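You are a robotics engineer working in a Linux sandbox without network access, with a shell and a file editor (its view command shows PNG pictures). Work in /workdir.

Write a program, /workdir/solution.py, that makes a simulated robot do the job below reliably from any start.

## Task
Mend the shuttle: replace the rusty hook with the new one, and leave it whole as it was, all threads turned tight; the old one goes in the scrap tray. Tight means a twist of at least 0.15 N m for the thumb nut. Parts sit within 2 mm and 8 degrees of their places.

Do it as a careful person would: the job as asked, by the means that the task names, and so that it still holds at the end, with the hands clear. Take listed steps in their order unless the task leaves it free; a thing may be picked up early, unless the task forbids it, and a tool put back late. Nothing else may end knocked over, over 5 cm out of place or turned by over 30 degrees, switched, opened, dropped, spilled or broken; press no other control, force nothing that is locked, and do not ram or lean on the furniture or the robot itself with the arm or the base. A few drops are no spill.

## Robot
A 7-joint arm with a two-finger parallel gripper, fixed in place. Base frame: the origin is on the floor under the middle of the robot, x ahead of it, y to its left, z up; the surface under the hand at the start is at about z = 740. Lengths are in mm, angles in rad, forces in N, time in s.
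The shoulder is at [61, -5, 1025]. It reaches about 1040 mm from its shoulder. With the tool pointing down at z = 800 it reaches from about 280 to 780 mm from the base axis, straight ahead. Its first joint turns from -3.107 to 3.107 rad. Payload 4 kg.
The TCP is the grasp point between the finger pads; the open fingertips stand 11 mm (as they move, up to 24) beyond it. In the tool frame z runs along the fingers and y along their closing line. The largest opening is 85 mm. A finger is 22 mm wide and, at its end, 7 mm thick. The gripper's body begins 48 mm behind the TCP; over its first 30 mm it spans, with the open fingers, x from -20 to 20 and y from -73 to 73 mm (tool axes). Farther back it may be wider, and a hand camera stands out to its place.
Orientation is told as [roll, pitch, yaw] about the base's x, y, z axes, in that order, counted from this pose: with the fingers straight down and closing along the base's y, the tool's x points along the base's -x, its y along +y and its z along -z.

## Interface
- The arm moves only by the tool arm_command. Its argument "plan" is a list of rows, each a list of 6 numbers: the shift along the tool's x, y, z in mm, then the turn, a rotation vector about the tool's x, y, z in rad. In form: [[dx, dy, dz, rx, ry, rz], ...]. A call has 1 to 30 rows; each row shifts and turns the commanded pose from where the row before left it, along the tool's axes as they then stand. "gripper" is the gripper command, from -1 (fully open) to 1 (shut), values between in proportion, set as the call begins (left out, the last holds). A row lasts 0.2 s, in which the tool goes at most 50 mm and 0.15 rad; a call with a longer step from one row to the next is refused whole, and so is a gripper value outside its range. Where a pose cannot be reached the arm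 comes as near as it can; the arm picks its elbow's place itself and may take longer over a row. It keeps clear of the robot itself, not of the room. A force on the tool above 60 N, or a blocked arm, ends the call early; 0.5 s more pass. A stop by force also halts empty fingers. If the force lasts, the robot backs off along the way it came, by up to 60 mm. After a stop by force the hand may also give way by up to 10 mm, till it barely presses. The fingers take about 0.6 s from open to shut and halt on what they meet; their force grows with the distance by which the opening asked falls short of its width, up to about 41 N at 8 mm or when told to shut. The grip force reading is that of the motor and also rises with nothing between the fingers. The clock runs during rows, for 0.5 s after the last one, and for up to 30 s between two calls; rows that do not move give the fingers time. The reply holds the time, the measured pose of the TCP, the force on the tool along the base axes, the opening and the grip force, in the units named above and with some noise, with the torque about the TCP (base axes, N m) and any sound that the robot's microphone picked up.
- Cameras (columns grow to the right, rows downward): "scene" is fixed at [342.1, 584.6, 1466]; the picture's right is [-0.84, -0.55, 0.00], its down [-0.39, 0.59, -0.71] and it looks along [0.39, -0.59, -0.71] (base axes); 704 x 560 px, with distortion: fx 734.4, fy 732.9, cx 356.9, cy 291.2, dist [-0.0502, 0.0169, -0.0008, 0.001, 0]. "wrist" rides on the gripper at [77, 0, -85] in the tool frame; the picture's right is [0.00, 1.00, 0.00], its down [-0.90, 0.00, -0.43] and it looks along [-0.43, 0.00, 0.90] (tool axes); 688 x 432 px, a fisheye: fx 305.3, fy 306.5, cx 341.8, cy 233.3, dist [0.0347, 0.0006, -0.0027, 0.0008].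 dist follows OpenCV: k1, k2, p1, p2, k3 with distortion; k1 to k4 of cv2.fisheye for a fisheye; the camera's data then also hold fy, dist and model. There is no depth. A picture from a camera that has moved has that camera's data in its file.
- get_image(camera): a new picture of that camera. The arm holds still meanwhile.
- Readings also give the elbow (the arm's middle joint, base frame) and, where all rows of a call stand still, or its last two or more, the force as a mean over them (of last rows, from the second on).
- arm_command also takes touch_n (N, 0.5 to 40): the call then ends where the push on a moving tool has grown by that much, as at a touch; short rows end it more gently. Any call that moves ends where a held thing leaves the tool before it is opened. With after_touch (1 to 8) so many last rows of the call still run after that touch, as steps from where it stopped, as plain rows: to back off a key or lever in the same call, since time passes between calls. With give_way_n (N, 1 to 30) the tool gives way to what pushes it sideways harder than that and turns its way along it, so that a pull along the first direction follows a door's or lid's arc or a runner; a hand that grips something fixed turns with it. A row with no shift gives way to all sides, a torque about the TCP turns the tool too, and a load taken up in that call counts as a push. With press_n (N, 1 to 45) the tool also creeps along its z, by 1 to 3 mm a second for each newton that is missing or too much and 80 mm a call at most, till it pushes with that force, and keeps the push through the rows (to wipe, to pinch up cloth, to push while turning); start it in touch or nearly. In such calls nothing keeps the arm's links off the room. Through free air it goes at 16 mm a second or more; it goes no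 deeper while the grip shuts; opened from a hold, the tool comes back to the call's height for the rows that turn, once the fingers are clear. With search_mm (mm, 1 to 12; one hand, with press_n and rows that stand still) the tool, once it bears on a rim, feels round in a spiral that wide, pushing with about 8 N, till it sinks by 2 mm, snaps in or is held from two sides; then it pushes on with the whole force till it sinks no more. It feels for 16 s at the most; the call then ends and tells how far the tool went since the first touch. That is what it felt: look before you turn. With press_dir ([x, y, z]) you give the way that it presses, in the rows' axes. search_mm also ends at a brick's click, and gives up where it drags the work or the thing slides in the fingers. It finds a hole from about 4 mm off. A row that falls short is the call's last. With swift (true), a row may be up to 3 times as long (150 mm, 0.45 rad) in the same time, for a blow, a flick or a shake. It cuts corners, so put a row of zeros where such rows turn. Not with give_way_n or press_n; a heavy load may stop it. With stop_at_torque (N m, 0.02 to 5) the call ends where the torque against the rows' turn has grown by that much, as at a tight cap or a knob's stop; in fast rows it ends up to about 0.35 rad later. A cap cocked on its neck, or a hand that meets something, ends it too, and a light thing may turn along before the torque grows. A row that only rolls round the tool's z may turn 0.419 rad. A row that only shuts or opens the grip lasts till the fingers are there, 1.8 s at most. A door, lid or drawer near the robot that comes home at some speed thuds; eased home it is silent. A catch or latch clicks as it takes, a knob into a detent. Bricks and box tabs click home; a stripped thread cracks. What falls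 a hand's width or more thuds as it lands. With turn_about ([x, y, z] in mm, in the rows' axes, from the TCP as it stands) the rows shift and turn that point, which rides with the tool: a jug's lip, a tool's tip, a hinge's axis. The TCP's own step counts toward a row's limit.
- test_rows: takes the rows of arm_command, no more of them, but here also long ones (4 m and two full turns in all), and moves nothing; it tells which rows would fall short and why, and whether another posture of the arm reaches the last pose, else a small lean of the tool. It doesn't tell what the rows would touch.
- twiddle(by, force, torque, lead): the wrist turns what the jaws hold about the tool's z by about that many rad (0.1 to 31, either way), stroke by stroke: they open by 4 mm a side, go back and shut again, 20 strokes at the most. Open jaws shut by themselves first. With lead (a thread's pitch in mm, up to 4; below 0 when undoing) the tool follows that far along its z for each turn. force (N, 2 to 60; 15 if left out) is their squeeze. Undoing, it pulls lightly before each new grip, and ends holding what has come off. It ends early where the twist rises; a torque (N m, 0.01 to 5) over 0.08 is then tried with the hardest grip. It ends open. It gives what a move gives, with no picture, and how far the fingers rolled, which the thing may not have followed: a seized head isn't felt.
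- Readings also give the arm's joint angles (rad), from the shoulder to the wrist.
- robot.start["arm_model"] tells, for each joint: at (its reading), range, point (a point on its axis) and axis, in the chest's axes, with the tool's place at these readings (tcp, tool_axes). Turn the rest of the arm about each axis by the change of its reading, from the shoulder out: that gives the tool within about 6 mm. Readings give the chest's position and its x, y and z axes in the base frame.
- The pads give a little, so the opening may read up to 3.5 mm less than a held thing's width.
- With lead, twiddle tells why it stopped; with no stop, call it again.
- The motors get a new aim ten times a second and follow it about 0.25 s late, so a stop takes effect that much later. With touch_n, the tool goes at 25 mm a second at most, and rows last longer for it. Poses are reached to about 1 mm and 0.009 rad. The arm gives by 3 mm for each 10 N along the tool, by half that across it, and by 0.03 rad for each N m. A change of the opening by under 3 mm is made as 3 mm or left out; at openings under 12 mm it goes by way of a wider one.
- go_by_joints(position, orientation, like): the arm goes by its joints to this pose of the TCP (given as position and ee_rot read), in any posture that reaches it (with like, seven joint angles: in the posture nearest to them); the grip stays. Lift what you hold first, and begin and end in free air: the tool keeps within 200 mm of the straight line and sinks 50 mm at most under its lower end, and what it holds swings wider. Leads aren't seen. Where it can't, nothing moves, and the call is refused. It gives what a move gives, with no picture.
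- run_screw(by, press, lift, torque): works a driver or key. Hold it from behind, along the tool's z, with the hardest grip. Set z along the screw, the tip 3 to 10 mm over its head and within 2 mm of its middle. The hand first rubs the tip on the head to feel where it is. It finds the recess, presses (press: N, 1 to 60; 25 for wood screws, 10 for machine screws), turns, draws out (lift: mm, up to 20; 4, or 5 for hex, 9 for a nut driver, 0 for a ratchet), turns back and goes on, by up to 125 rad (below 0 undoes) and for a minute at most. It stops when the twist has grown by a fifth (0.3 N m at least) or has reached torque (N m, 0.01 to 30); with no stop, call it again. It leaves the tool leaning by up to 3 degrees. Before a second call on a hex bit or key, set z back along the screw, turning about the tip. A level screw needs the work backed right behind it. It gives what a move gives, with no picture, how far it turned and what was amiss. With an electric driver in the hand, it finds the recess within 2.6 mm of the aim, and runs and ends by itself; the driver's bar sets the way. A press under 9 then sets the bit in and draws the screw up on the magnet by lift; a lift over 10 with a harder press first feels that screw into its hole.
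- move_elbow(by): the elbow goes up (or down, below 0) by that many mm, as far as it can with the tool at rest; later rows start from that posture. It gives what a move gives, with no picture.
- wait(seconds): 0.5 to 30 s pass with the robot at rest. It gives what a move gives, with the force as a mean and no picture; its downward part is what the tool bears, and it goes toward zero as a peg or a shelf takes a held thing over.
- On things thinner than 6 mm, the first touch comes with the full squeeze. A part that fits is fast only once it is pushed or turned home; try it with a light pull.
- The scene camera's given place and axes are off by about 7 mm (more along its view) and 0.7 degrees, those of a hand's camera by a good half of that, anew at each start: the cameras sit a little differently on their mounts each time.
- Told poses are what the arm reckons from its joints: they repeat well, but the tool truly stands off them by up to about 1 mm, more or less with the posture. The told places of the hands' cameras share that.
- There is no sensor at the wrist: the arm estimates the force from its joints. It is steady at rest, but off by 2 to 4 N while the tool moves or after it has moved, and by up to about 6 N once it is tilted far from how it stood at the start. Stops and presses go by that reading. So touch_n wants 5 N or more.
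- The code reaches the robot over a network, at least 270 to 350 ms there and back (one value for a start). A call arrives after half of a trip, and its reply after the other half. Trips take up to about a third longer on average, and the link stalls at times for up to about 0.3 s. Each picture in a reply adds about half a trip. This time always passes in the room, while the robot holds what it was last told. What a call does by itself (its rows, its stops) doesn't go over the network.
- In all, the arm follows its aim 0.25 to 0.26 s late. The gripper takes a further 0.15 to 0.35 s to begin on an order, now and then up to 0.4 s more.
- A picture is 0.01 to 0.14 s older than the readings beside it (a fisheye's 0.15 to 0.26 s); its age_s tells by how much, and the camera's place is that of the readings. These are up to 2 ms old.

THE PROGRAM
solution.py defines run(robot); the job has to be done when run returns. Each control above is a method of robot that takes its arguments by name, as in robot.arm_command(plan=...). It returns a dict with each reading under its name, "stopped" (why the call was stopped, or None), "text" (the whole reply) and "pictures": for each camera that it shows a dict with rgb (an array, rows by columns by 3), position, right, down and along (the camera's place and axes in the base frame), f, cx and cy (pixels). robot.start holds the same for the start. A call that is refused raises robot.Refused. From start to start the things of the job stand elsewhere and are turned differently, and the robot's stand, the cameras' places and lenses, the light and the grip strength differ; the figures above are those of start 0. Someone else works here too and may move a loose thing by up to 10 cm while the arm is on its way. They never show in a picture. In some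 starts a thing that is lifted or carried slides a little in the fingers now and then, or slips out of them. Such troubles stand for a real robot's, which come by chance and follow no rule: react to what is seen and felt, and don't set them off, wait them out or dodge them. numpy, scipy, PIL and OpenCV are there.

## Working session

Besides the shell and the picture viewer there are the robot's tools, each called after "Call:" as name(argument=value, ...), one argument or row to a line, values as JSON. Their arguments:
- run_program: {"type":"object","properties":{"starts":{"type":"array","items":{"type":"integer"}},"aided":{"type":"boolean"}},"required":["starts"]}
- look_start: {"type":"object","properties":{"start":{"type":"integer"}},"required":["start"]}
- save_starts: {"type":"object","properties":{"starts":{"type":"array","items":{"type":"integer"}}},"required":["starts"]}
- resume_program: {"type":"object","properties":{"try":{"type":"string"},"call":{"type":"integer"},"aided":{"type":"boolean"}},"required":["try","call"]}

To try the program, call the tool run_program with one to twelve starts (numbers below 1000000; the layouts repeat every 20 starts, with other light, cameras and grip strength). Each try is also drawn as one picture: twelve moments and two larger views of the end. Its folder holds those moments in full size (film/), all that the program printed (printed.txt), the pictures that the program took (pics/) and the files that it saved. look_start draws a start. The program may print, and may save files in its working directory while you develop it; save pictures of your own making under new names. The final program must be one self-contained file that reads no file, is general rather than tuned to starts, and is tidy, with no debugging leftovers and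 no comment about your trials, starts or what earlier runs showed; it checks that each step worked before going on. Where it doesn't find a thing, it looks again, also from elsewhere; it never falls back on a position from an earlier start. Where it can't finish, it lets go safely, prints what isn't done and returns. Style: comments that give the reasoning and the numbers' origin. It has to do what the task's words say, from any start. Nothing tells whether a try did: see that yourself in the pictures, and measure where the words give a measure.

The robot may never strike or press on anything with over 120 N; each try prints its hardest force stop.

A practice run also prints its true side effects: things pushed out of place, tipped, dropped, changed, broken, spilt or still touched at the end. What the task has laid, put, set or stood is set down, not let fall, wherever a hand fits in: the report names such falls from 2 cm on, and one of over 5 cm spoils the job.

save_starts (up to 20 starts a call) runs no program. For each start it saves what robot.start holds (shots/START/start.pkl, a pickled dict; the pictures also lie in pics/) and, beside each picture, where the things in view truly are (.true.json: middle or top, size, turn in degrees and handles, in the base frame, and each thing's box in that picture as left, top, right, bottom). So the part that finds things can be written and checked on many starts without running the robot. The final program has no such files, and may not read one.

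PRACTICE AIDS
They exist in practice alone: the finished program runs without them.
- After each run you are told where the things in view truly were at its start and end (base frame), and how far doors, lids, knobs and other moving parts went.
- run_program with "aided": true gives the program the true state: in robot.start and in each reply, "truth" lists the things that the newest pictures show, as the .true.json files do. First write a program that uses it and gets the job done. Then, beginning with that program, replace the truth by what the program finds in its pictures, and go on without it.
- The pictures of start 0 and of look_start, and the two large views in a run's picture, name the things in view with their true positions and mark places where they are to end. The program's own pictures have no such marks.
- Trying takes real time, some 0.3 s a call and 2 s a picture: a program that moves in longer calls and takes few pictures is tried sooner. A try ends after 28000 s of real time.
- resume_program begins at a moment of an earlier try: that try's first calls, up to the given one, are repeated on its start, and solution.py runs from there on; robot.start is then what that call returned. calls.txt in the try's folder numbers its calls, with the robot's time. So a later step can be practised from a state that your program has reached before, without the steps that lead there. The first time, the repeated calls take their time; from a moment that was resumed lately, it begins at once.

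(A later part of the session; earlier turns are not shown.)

```bash
cd /workdir; grep -v "truth {" runs/015_start1/log.txt | sed -n '/persist/,$p' | grep -v "view w=" | cut -c1-300
```

```text
> persist(<lambda>, thumb nut)
 > pick(thumb nut)
      #21  {'plan': 1, 'gripper': 0.15} t79 (608.70 4.90 842.90 0.1°) F [-0.4, -0.7, 0.1] Mz 0.02 w 35.9 q7 0.12 
  > find(thumb nut)
      #22  {'plan': 4} t81 (573.20 4.80 841.60 -0.2°) F [1.2, 0.7, 0.5] Mz 0.14 w 35.9 q7 0.13 
   < passes(thumb nut, view23, (608.42 4.73 790.22 -0.1°), need=0.40) = True m=0.81 w=0.86
  < find(thumb nut) = view23 pose (608.42 4.73 790.22 -0.1°) in race (-0.07 50.06 37.00 -0.0°)
      #24  {'plan': 4} t83 (608.40 4.60 840.90 -0.2°) F [-2.4, 0.3, 1.6] Mz 0.03 w 35.9 q7 0.12 
      #25  {'plan': 1, 'touch_n': 6.0} t84 (608.40 4.30 837.00 -0.2°) F [-1.3, 0.6, 2.2] Mz 0.11 w 35.9 q7 0.12 
  < feel((608.42 4.73 837.22 -0.1°), step=5) = -0.22 
      #27  {'plan': 7, 'touch_n': 6.0} t87 (608.60 4.20 817.40 -0.2°) F [-0.7, 0.4, 1.2] Mz 0.05 w 35.9 q7 0.13 
  < feel((608.37 4.72 817.31 -0.1°), step=3) = 0.09 
      #28  {'plan': 1, 'gripper': 0.65} t88 (608.40 4.80 818.00 -0.2°) F [-0.7, 1.8, 1.2] Mz 0.02 w 23.9 q7 0.12 
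  < see_hold(view29, sure=True) = (-0.43 -0.01 -27.69 0.0°) was (-0.03 0.00 -27.69 0.0°) m=0.71
 < pick(thumb nut) = None pose (608.37 4.72 790.31 -0.1°) in race (-0.12 50.05 37.09 -0.0°)
EXP initial [([608.0, 5.0, 797.0], -90.0), ([608.0, -95.0, 797.0], -90.0)]
      #31  {'plan': 1, 'gripper': 0.65} t90 (608.40 4.80 818.00 -0.2°) F [-0.6, 2.7, 1.2] Mz 0.02 w 23.9 q7 0.13 
      #32  {'plan': 4} t92 (608.40 4.80 818.00 1.6°) F [-0.9, 2.3, 2.1] Mz 0.01 w 23.9 q7 0.15 
EXP curve 1 0 hand yaw 1.58 Mz 0.01 aim 1.65
      #33  {'plan': 4} t94 (608.40 4.80 818.00 3.2°) F [-1.2, 0.3, 1.6] Mz 0.02 w 23.9 q7 0.17 
EXP curve 1 1 hand yaw 3.19 Mz 0.02 aim 3.37
EXP c [([608.0, 5.0, 797.0], -87.0), ([608.0, -95.0, 797.0], -90.0)]
      #35  {'plan': 4} t96 (608.40 4.80 818.00 5.0°) F [-3.4, 1.8, 2.3] Mz 0.06 w 23.9 q7 0.20 
EXP curve 1 2 hand yaw 4.96 Mz 0.06 aim 5.09
      #36  {'plan': 4} t98 (608.40 4.80 818.00 6.7°) F [-2.0, 2.4, 2.5] Mz 0.03 w 23.9 q7 0.22 
EXP curve 1 3 hand yaw 6.68 Mz 0.03 aim 6.81
EXP c [([608.0, 5.0, 797.0], -83.0), ([608.0, -95.0, 797.0], -90.0)]
      #38  {'plan': 4} t100 (608.40 4.90 818.00 8.6°) F [-1.6, 1.2, 1.6] Mz 0.04 w 23.9 q7 0.25 
EXP curve 1 4 hand yaw 8.63 Mz 0.04 aim 8.52
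      #39  {'plan': 4} t101 (608.50 4.90 818.00 10.1°) F [-2.2, 1.4, 2.3] Mz 0.05 w 23.9 q7 0.27 
EXP curve 1 5 hand yaw 10.12 Mz 0.05 aim 10.24
EXP c [([608.0, 5.0, 797.0], -80.0), ([608.0, -95.0, 797.0], -90.0)]
      #41  {'plan': 4} t103 (608.50 4.90 818.00 11.9°) F [-0.7, -0.3, 1.5] Mz 0.0 w 23.9 q7 0.29 
EXP curve 1 6 hand yaw 11.89 Mz 0.0 aim 11.96
      #42  {'plan': 4} t105 (608.50 4.90 818.10 13.8°) F [-2.1, 0.9, 2.4] Mz 0.03 w 23.9 q7 0.32 
EXP curve 1 7 hand yaw 13.78 Mz 0.03 aim 13.68
EXP c [([608.0, 5.0, 797.0], -76.0), ([608.0, -95.0, 797.0], -90.0)]
      #44  {'plan': 1, 'gripper': 0.2} t107 (608.60 4.40 818.10 13.8°) F [-0.4, -0.8, 2.0] Mz 0.0 w 34.0 q7 0.32 
EXP open [([608.0, 5.0, 797.0], -76.0), ([608.0, -95.0, 797.0], -90.0)]
      #46  {'plan': 1, 'gripper': 0.65} t109 (608.50 4.80 818.10 13.8°) F [-0.7, 0.8, 2.2] Mz -0.01 w 23.9 q7 0.32 
      #47  {'plan': 4} t111 (608.20 4.70 818.20 99.9°) F [-4.5, 0.6, 1.2] Mz -0.02 w 23.9 q7 1.12 
      #48  {'plan': 1, 'gripper': 0.2} t112 (609.20 4.40 817.80 99.5°) F [-1.0, 0.0, 0.9] Mz 0.03 w 34.0 q7 1.12 
      #49  {'plan': 4} t114 (608.50 4.60 818.10 13.3°) F [-0.9, 0.0, 0.9] Mz 0.02 w 34.0 q7 0.32 
EXP loose [([608.0, 5.0, 797.0], 10.0), ([608.0, -95.0, 797.0], -90.0)]
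      #51 twiddle {'by': 3, 'force': 15, 'lead': 0.8, 'torque': 0.15} t132 (608.00 5.00 817.90 -47.0°) F [-0.5, 0.0, 1.1] Mz 0.07 w 35.7 q7 -0.57 fingers rolled: 2.007 | strokes: 3 | stopped: the twist at the wrist rose to the torque asked for
EXP tq 0.15 [([608.0, 5.0, 797.0], -111.0), ([608.0, -95.0, 797.0], -90.0)]
_force: 0.1
joint angles: [0.216, 0.808, 0.375, 1.452, -0.339, 0.942, -0.569]
elbow: [359.8, 60.0, 1314.1]
chest position: [0.1, -0.0, 1024.9]
chest axes: [[1.0, 0.0, 0.0], [0.0, 1.0, 0.0], [0.0, 0.0, 1.0]]
fingers rolled: 2.007
strokes: 3
stopped: the twist at the wrist rose to the torque asked for
      #53 twiddle {'by': 3, 'force': 15, 'lead': 0.8, 'torque': 0.3} t153 (608.90 4.90 818.10 -98.9°) F [-0.9, -0.1, 1.6] Mz 0.09 w 35.9 q7 -1.36 fingers rolled: 3.002 | strokes: 3
EXP tq 0.30 [([608.0, 5.0, 797.0], -124.0), ([608.0, -95.0, 797.0], -90.0)]
4, -0.23, 1.28]
torque: [0.08, -0.18, 0.09]
opening: 35.9
grip_force: 0.1
joint angles: [0.318, 0.838, 0.56, 1.461, -0.497, 0.979, -1.356]
elbow: [361.0, 92.0, 1304.0]
chest position: [0.1, -0.0, 1024.9]
chest axes: [[1.0, 0.0, 0.0], [0.0, 1.0, 0.0], [0.0, 0.0, 1.0]]
fingers rolled: 3.002
strokes: 3
      #55 twiddle {'by': 3, 'force': 15, 'lead': 0.8, 'torque': 0.3} t182 (607.90 4.60 819.10 -101.2°) F [-0.9, 0.2, 1.2] Mz 0.04 w 35.9 q7 -1.41 fingers rolled: 1.798 | strokes: 4 | stopped: the twist at the wrist rose to the torque asked for
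EXP tq 0.30 [([608.0, 5.0, 797.0], -127.0), ([608.0, -95.0, 797.0], -90.0)]
ip_force: 0.1
joint angles: [0.3, 0.827, 0.531, 1.466, -0.476, 0.969, -1.408]
elbow: [359.9, 86.9, 1307.0]
chest position: [0.1, -0.0, 1024.9]
chest axes: [[1.0, 0.0, 0.0], [0.0, 1.0, 0.0], [0.0, 0.0, 1.0]]
fingers rolled: 1.798
strokes: 4
stopped: the twist at the wrist rose to the torque asked for
      #57 twiddle {'by': 3, 'force': 15, 'lead': 0.8, 'torque': 0.45} t203 (608.00 5.00 819.20 -152.8° t0.7) F [-0.3, -0.6, 0.7] Mz -0.02 w 35.9 q7 -2.21 fingers rolled: 3.002 | strokes: 3
EXP tq 0.45 [([608.0, 5.0, 797.0], -129.0), ([608.0, -95.0, 797.0], -90.0)]
-0.74, 0.68]
torque: [0.02, -0.13, -0.02]
opening: 35.9
grip_force: 0.1
joint angles: [0.386, 0.862, 0.689, 1.473, -0.611, 1.012, -2.213]
elbow: [361.1, 114.9, 1295.1]
chest position: [0.1, -0.0, 1024.9]
chest axes: [[1.0, 0.0, 0.0], [0.0, 1.0, 0.0], [0.0, 0.0, 1.0]]
fingers rolled: 3.002
strokes: 3
      #59 twiddle {'by': 3, 'force': 15, 'lead': 0.8, 'torque': 0.6} t229 (608.10 5.10 819.10 -144.7° t0.8) F [-0.8, -1.1, 0.4] Mz -0.02 w 35.9 q7 -2.10 fingers rolled: 3.002 | strokes: 3
EXP tq 0.60 [([608.0, 5.0, 797.0], -131.0), ([608.0, -95.0, 797.0], -90.0)]
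4, -1.22, 0.38]
torque: [0.12, -0.28, -0.02]
opening: 35.9
grip_force: 0.1
joint angles: [0.365, 0.85, 0.644, 1.473, -0.572, 0.993, -2.1]
elbow: [359.9, 106.9, 1298.9]
chest position: [0.1, -0.0, 1024.9]
chest axes: [[1.0, 0.0, 0.0], [0.0, 1.0, 0.0], [0.0, 0.0, 1.0]]
fingers rolled: 3.002
strokes: 3
      #61 twiddle {'by': 3, 'force': 15, 'lead': 0.8, 'torque': 0.9} t254 (608.20 5.10 820.00 -136.8° t1.0) F [-1.6, -1.2, 0.5] Mz -0.04 w 36.3 q7 -1.99 fingers rolled: 3.002 | strokes: 3
EXP tq 0.90 [([608.0, 5.0, 797.0], -133.0), ([608.0, -95.0, 797.0], -90.0)]
 -1.25, 0.46]
torque: [0.28, -0.17, -0.04]
opening: 36.3
grip_force: 0.0
joint angles: [0.346, 0.84, 0.604, 1.473, -0.534, 0.979, -1.988]
elbow: [359.0, 101.2, 1303.0]
chest position: [0.1, -0.0, 1024.9]
chest axes: [[1.0, 0.0, 0.0], [0.0, 1.0, 0.0], [0.0, 0.0, 1.0]]
fingers rolled: 3.002
strokes: 3
      #63 twiddle {'by': 3, 'force': 15, 'lead': 0.8, 'torque': 1.5} t272 (609.30 5.20 820.70 171.7° t1.1) F [-1.0, -0.3, 0.6] Mz 0.04 w 35.9 q7 -2.77 fingers rolled: 3.002 | strokes: 2
EXP tq 1.50 [([608.0, 5.0, 797.0], -134.0), ([608.0, -95.0, 797.0], -90.0)]
05, -0.3, 1.67]
torque: [0.07, -0.07, 0.04]
opening: 35.9
grip_force: 0.1
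joint angles: [0.45, 0.899, 0.817, 1.477, -0.71, 1.058, -2.766]
elbow: [362.0, 138.2, 1282.8]
chest position: [0.1, -0.0, 1024.9]
chest axes: [[1.0, 0.0, 0.0], [0.0, 1.0, 0.0], [0.0, 0.0, 1.0]]
fingers rolled: 3.002
strokes: 2
      #65  {'plan': 1, 'gripper': 0.65} t274 (609.20 5.00 820.70 171.7° t1.1) F [-2.0, -0.5, 0.4] Mz 0.03 w 23.9 q7 -2.77 
      #66  {'plan': 4} t276 (609.20 5.10 820.70 173.1° t1.1) F [-1.5, 2.0, -0.7] Mz 0.05 w 23.9 q7 -2.75 
EXP curve 1 0 hand yaw 173.12 Mz 0.05 aim 173.41
      #67  {'plan': 4} t278 (609.20 5.10 820.70 175.0° t1.1) F [0.3, -0.4, 1.3] Mz 0.05 w 23.9 q7 -2.72 
EXP curve 1 1 hand yaw 175.02 Mz 0.05 aim 175.13
EXP c [([608.0, 5.0, 797.0], -133.0), ([608.0, -95.0, 797.0], -90.0)]
      #69  {'plan': 4} t280 (609.20 5.10 820.60 176.7° t1.1) F [-1.4, -1.0, -0.4] Mz 0.05 w 23.9 q7 -2.69 
EXP curve 1 2 hand yaw 176.73 Mz 0.05 aim 176.85
      #70  {'plan': 4} t281 (609.10 5.20 820.60 178.4° t1.1) F [-1.5, -0.7, 1.5] Mz 0.12 w 23.9 q7 -2.67 
EXP curve 1 3 hand yaw 178.40 Mz 0.12 aim 178.57
EXP c [([608.0, 5.0, 797.0], -133.0), ([608.0, -95.0, 797.0], -90.0)]
      #72  {'plan': 4} t284 (609.20 5.20 820.60 -179.9° t1.1) F [-0.9, -1.0, 1.0] Mz -0.03 w 23.5 q7 -2.64 
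EXP curve 1 4 hand yaw -179.89 Mz -0.03 aim -179.71
      #73  {'plan': 4} t285 (609.20 5.20 820.60 -178.2° t1.1) F [-0.3, 0.1, -0.3] Mz 0.07 w 23.5 q7 -2.62 
EXP curve 1 5 hand yaw -178.17 Mz 0.07 aim -177.99
EXP c [([608.0, 5.0, 797.0], -133.0), ([608.0, -95.0, 797.0], -90.0)]
      #75  {'plan': 4} t288 (609.20 5.20 820.60 -176.3° t1.0) F [-2.5, -0.9, 0.9] Mz 0.05 w 23.5 q7 -2.58 
EXP curve 1 6 hand yaw -176.28 Mz 0.05 aim -176.27
      #76  {'plan': 4} t289 (609.20 5.30 820.60 -174.8° t1.1) F [-1.2, 0.7, 0.6] Mz -0.05 w 23.5 q7 -2.56 
EXP curve 1 7 hand yaw -174.79 Mz -0.05 aim -174.55
EXP c [([608.0, 5.0, 797.0], -132.0), ([608.0, -95.0, 797.0], -90.0)]
      #78  {'plan': 1, 'gripper': 0.2} t291 (609.20 5.30 820.60 -174.7° t1.2) F [-0.9, 0.4, 0.6] Mz 0.08 w 33.6 q7 -2.56 
EXP open [([608.0, 5.0, 797.0], -132.0), ([608.0, -95.0, 797.0], -90.0)]
SAVED state 1 call 79
< persist(<lambda>, thumb nut) = None 
      #80  {'plan': 8} t294 (548.20 4.70 960.40 -174.7° t1.1) F [0.8, -0.7, -0.1] Mz 0.01 w 33.6 q7 -2.64 
```

```bash
cd /workdir; grep -v "truth {" runs/013_start0/log.txt | sed -n '/> spin/,/< spin/p' | head -42 | cut -c1-200; grep -v "truth {" runs/013_start10/log.txt | sed -n '/> spin/,/< spin/p' | head -42 | cut -c1-200
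```

```text
 > spin(thumb nut, 43.27)
      #46  {'plan': 1, 'gripper': 0.2} t105 (708.10 105.70 816.30 -0.2°) F [1.0, -1.1, 1.8] Mz 0.33 w 34.4 q7 -0.09 
      #47  {'plan': 7} t108 (707.80 105.80 816.40 -152.9°) F [0.4, 0.3, 1.0] Mz 0.2 w 34.4 q7 -2.42 
      #48  {'plan': 1, 'gripper': 0.65} t110 (708.70 105.80 816.40 -152.7°) F [0.7, 0.0, 0.6] Mz 0.27 w 23.6 q7 -2.42 
      #49  {'plan': 14, 'stop_at_torque': 1.0} t115 (708.80 105.40 817.50 162.7°) F [3.4, -0.2, -0.4] Mz -0.1 w 23.6 q7 2.29 
      #50  {'plan': 1, 'gripper': 0.2} t117 (708.40 105.60 818.50 162.7°) F [0.5, -0.1, 1.3] Mz -0.21 w 34.4 q7 2.29 
      #51  {'plan': 13} t122 (708.10 106.10 818.40 -126.8°) F [0.5, -1.2, 0.8] Mz 0.24 w 34.4 q7 -1.95 
      #52  {'plan': 1, 'gripper': 0.65} t124 (708.10 105.60 818.20 -126.7°) F [1.6, -0.8, 1.1] Mz 0.17 w 23.6 q7 -1.95 
      #53  {'plan': 14, 'stop_at_torque': 1.0} t129 (708.50 105.60 819.10 -171.5°) F [-1.1, 1.1, -0.7] Mz 0.02 w 23.6 q7 2.65 
      #54  {'plan': 1, 'gripper': 0.2} t131 (708.50 105.70 819.20 -171.6°) F [0.3, 0.0, -0.3] Mz -0.01 w 33.6 q7 2.64 
      #55  {'plan': 14} t136 (708.40 106.30 819.50 -120.7°) F [-1.2, -0.7, 1.7] Mz 0.28 w 33.6 q7 -1.84 
      #56  {'plan': 1, 'gripper': 0.65} t138 (708.20 106.00 819.10 -120.6°) F [-0.5, -1.1, 1.4] Mz 0.31 w 23.9 q7 -1.84 
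      #57  {'plan': 14, 'stop_at_torque': 1.0} t144 (708.60 105.80 820.30 -165.4°) F [3.3, 0.5, -2.6] Mz -0.05 w 23.9 q7 2.75 
      #58  {'plan': 1, 'gripper': 0.2} t145 (708.70 105.80 820.60 -165.3°) F [-0.1, -0.6, 0.5] Mz 0.12 w 34.0 q7 2.75 
      #59  {'plan': 14} t151 (708.20 106.30 820.80 -120.4°) F [0.0, 0.6, 2.6] Mz 0.08 w 34.0 q7 -1.83 
      #60  {'plan': 1, 'gripper': 0.65} t153 (708.00 105.90 820.80 -120.5°) F [0.1, -0.1, 2.3] Mz 0.09 w 23.9 q7 -1.83 
      #61  {'plan': 14, 'stop_at_torque': 1.0} t159 (708.70 105.90 821.70 -165.3°) F [-1.0, 1.0, -1.3] Mz 0.17 w 23.9 q7 2.74 
      #62  {'plan': 1, 'gripper': 0.2} t160 (707.70 105.80 822.60 -165.3°) F [-0.6, -0.3, 2.1] Mz 0.07 w 34.4 q7 2.74 
      #63  {'plan': 14} t166 (708.20 105.40 822.70 -120.1°) F [0.5, -0.7, 2.9] Mz 0.24 w 34.4 q7 -1.89 
      #64  {'plan': 1, 'gripper': 0.65} t167 (707.90 105.50 822.50 -119.9°) F [-0.9, 0.2, 2.6] Mz 0.22 w 23.9 q7 -1.89 
      #65  {'plan': 14, 'stop_at_torque': 1.0} t173 (707.90 105.60 823.30 -164.4°) F [0.4, -0.7, 0.7] Mz 0.3 w 23.9 q7 2.77 
      #66  {'plan': 1, 'gripper': 0.2} t174 (707.90 105.60 823.40 -164.5°) F [0.8, -1.0, 1.1] Mz 0.27 w 33.6 q7 2.77 
      #67  {'plan': 14} t180 (708.40 105.90 824.00 -120.7°) F [0.3, 0.4, 1.8] Mz 0.25 w 33.6 q7 -1.90 
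      #68  {'plan': 1, 'gripper': 0.65} t182 (708.10 106.10 824.00 -120.7°) F [-0.5, 0.4, 2.3] Mz 0.18 w 23.9 q7 -1.91 
      #69  {'plan': 14, 'stop_at_torque': 1.0} t187 (708.90 105.90 824.90 -165.4°) F [2.3, 0.1, -0.5] Mz 0.16 w 23.9 q7 2.76 
      #70  {'plan': 1, 'gripper': 0.2} t189 (707.80 105.60 825.00 -165.4°) F [-0.2, 0.3, 1.3] Mz 0.13 w 34.0 q7 2.76 
      #71  {'plan': 14} t195 (708.50 105.50 826.10 -121.4°) F [-0.8, 0.6, 0.4] Mz 0.07 w 34.0 q7 -1.86 
      #72  {'plan': 1, 'gripper': 0.65} t197 (708.00 105.90 825.50 -121.2°) F [-0.8, 0.4, 0.7] Mz 0.1 w 23.9 q7 -1.86 
      #73  {'plan': 14, 'stop_at_torque': 1.0} t202 (708.50 105.80 826.70 -165.7°) F [0.4, 0.2, 1.4] Mz -0.04 w 23.9 q7 2.74 
      #74  {'plan': 1, 'gripper': 0.2} t204 (708.50 105.90 826.30 -165.8°) F [-0.8, -0.6, 1.5] Mz -0.03 w 33.6 q7 2.74 
      #75  {'plan': 14} t209 (708.20 106.20 826.50 -120.4°) F [-0.8, -1.0, 0.9] Mz 0.08 w 33.6 q7 -1.88 
      #76  {'plan': 1, 'gripper': 0.65} t211 (708.30 105.60 826.30 -120.2°) F [-0.5, -0.7, 1.3] Mz 0.1 w 23.9 q7 -1.88 
      #77  {'plan': 12, 'stop_at_torque': 1.0} t216 (708.40 105.70 828.30 153.0°) F [0.6, -0.1, 1.4] Mz 0.05 w 23.9 q7 2.14 
      #78  {'plan': 1, 'gripper': 0.2} t217 (708.40 105.70 827.90 152.8°) F [0.6, 0.2, 1.8] Mz 0.07 w 33.6 q7 2.14 
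      #79  {'plan': 6} t220 (708.50 105.60 827.80 30.1°) F [-0.5, -1.4, 1.6] Mz 0.15 w 33.6 q7 0.68 
 < spin(thumb nut, 43.27) = None 
 > spin(thumb nut, 43.27)
      #112  {'plan': 1, 'gripper': 0.2} t268 (709.30 5.70 817.20 -0.1°) F [0.8, -1.1, 1.5] Mz 0.24 w 34.0 q7 0.35 
      #113  {'plan': 8} t271 (708.60 5.50 817.20 -178.0°) F [-0.9, -0.2, 1.1] Mz 0.13 w 34.0 q7 -2.58 
      #114  {'plan': 1, 'gripper': 0.65} t273 (709.10 5.40 817.30 -177.8°) F [-1.1, -0.7, 1.8] Mz 0.1 w 23.9 q7 -2.58 
      #115  {'plan': 14, 'stop_at_torque': 1.0} t279 (709.40 5.20 818.00 137.5°) F [1.6, -1.8, -1.3] Mz 0.21 w 23.9 q7 1.99 
      #116  {'plan': 1, 'gripper': 0.2} t280 (709.00 6.00 819.20 137.5°) F [-1.0, -0.7, 0.9] Mz 0.23 w 33.6 q7 1.99 
 > spin(thumb nut, 43.27)
      #46  {'plan': 1, 'gripper': 0.2} t104 (758.50 5.20 816.80 -0.2°) F [-0.5, -0.3, 1.5] Mz -0.19 w 33.8 q7 0.05 
      #47  {'plan': 8} t107 (758.20 5.60 816.30 -160.6°) F [-0.3, 0.1, 0.1] Mz -0.15 w 33.8 q7 -2.52 
      #48  {'plan': 1, 'gripper': 0.65} t109 (758.40 5.30 816.80 -160.4°) F [-0.3, -0.1, 0.3] Mz -0.14 w 23.9 q7 -2.52 
      #49  {'plan': 14, 'stop_at_torque': 1.0} t115 (758.40 4.90 817.50 154.7°) F [-1.3, -1.4, -0.1] Mz -0.11 w 23.9 q7 2.48 
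      #50  {'plan': 1, 'gripper': 0.2} t116 (758.30 6.00 818.40 154.6°) F [0.4, -0.3, 0.8] Mz -0.06 w 34.6 q7 2.47 
      #51  {'plan': 14} t122 (757.90 6.30 818.20 -145.0°) F [-0.4, -0.9, 0.4] Mz -0.19 w 34.6 q7 -2.34 
      #52  {'plan': 1, 'gripper': 0.65} t124 (758.20 5.50 818.20 -144.8°) F [-0.4, -1.1, 0.3] Mz -0.09 w 23.6 q7 -2.33 
      #53  {'plan': 14, 'stop_at_torque': 1.0} t130 (758.30 5.20 818.90 170.7°) F [-0.2, 1.6, -0.9] Mz -0.04 w 23.6 q7 2.67 
      #54  {'plan': 1, 'gripper': 0.2} t131 (758.50 5.10 820.30 170.6°) F [-0.3, 0.2, -0.4] Mz -0.05 w 33.4 q7 2.67 
      #55  {'plan': 14} t137 (758.50 5.80 819.90 -140.4°) F [0.3, -0.9, -0.7] Mz -0.32 w 33.8 q7 -2.22 
      #56  {'plan': 1, 'gripper': 0.65} t139 (758.40 5.60 819.70 -140.3°) F [0.2, -1.0, -0.8] Mz -0.34 w 23.9 q7 -2.22 
      #57  {'plan': 14, 'stop_at_torque': 1.0} t145 (758.50 5.30 820.40 175.0°) F [-1.3, -0.9, -1.2] Mz -0.25 w 23.9 q7 2.77 
      #58  {'plan': 1, 'gripper': 0.2} t147 (758.40 5.60 821.50 174.9°) F [-0.1, -1.4, 0.0] Mz -0.17 w 33.4 q7 2.77 
      #59  {'plan': 14} t153 (758.60 6.00 821.20 -141.4°) F [-0.3, 0.3, 0.4] Mz -0.21 w 33.4 q7 -2.28 
      #60  {'plan': 1, 'gripper': 0.65} t154 (758.60 5.70 821.70 -141.3°) F [1.4, 0.1, 0.5] Mz -0.14 w 23.9 q7 -2.28 
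      #61  {'plan': 14, 'stop_at_torque': 1.0} t160 (758.50 5.40 822.30 174.1°) F [-0.6, 0.4, -0.1] Mz -0.12 w 23.6 q7 2.73 
      #62  {'plan': 1, 'gripper': 0.2} t162 (758.40 5.40 822.30 174.0°) F [-1.0, 0.9, -0.6] Mz -0.14 w 33.8 q7 2.73 
      #63  {'plan': 14} t168 (758.80 5.50 823.10 -140.3°) F [0.1, -0.4, 0.8] Mz -0.16 w 33.8 q7 -2.21 
      #64  {'plan': 1, 'gripper': 0.65} t170 (758.50 5.80 822.70 -140.1°) F [0.4, -0.3, 1.0] Mz -0.14 w 23.9 q7 -2.21 
      #65  {'plan': 14, 'stop_at_torque': 1.0} t176 (758.70 5.40 823.50 175.2°) F [-0.1, -0.5, -0.3] Mz -0.06 w 23.9 q7 2.76 
      #66  {'plan': 1, 'gripper': 0.2} t177 (758.70 5.40 823.50 175.2°) F [-0.1, -0.4, 0.2] Mz -0.06 w 33.8 q7 2.76 
      #67  {'plan': 14} t183 (758.10 5.30 823.60 -140.8°) F [0.6, 0.0, 1.3] Mz -0.19 w 33.8 q7 -2.26 
      #68  {'plan': 1, 'gripper': 0.65} t185 (758.50 5.80 823.70 -140.5°) F [-0.3, 0.3, 0.9] Mz -0.16 w 23.9 q7 -2.25 
      #69  {'plan': 14, 'stop_at_torque': 1.0} t191 (758.70 5.20 824.70 174.6°) F [-0.4, -0.7, -2.8] Mz -0.16 w 23.9 q7 2.78 
      #70  {'plan': 1, 'gripper': 0.2} t193 (758.70 5.50 825.90 174.6°) F [0.5, -0.7, -0.4] Mz -0.08 w 33.4 q7 2.78 
      #71  {'plan': 14} t199 (758.10 5.50 825.20 -142.2°) F [-0.5, -0.9, 0.3] Mz -0.14 w 33.4 q7 -2.24 
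      #72  {'plan': 1, 'gripper': 0.65} t201 (758.30 5.60 825.60 -142.1°) F [-0.7, -0.8, 1.1] Mz -0.13 w 23.9 q7 -2.24 
      #73  {'plan': 14, 'stop_at_torque': 1.0} t207 (758.90 5.30 826.50 172.9°) F [-0.2, 0.7, 1.2] Mz -0.11 w 23.9 q7 2.72 
      #74  {'plan': 1, 'gripper': 0.2} t208 (758.90 5.40 826.50 172.8°) F [-0.4, 0.6, 0.8] Mz -0.11 w 34.6 q7 2.72 
      #75  {'plan': 14} t214 (758.30 5.70 827.20 -140.7°) F [-0.6, 0.3, 0.4] Mz -0.17 w 34.6 q7 -2.25 
      #76  {'plan': 1, 'gripper': 0.65} t216 (758.20 5.70 826.90 -140.5°) F [-0.5, 0.2, 0.2] Mz -0.2 w 23.9 q7 -2.25 
      #77  {'plan': 12, 'stop_at_torque': 1.0} t222 (758.60 5.00 827.70 132.6°) F [-0.2, 0.3, 0.2] Mz -0.17 w 23.9 q7 2.12 
      #78  {'plan': 1, 'gripper': 0.2} t223 (758.60 5.00 828.10 132.7°) F [-0.2, 0.2, 0.5] Mz -0.19 w 33.4 q7 2.12 
      #79  {'plan': 6} t226 (758.30 5.20 827.80 11.3°) F [-0.1, 0.5, 1.5] Mz -0.24 w 33.4 q7 0.43 
 < spin(thumb nut, 43.27) = None 
 > spin(thumb nut, 43.27)
      #112  {'plan': 1, 'gripper': 0.2} t273 (758.20 -94.60 817.50 -0.1°) F [-0.5, 0.1, -0.4] Mz -0.14 w 33.8 q7 0.35 
      #113  {'plan': 8} t277 (758.50 -95.00 817.10 -177.9°) F [-0.1, -0.3, 0.2] Mz -0.07 w 33.8 q7 -2.70 
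      #114  {'plan': 1, 'gripper': 0.65} t279 (758.50 -94.60 817.10 -177.7°) F [0.1, -0.4, 0.3] Mz -0.1 w 23.9 q7 -2.70 
      #115  {'plan': 14, 'stop_at_torque': 1.0} t286 (758.50 -94.80 817.80 137.3°) F [0.7, 0.1, -0.5] Mz -0.12 w 23.9 q7 2.37 
      #116  {'plan': 1, 'gripper': 0.2} t288 (758.50 -94.80 817.90 137.3°) F [0.5, 0.2, 1.8] Mz -0.16 w 33.8 q7 2.37 
```

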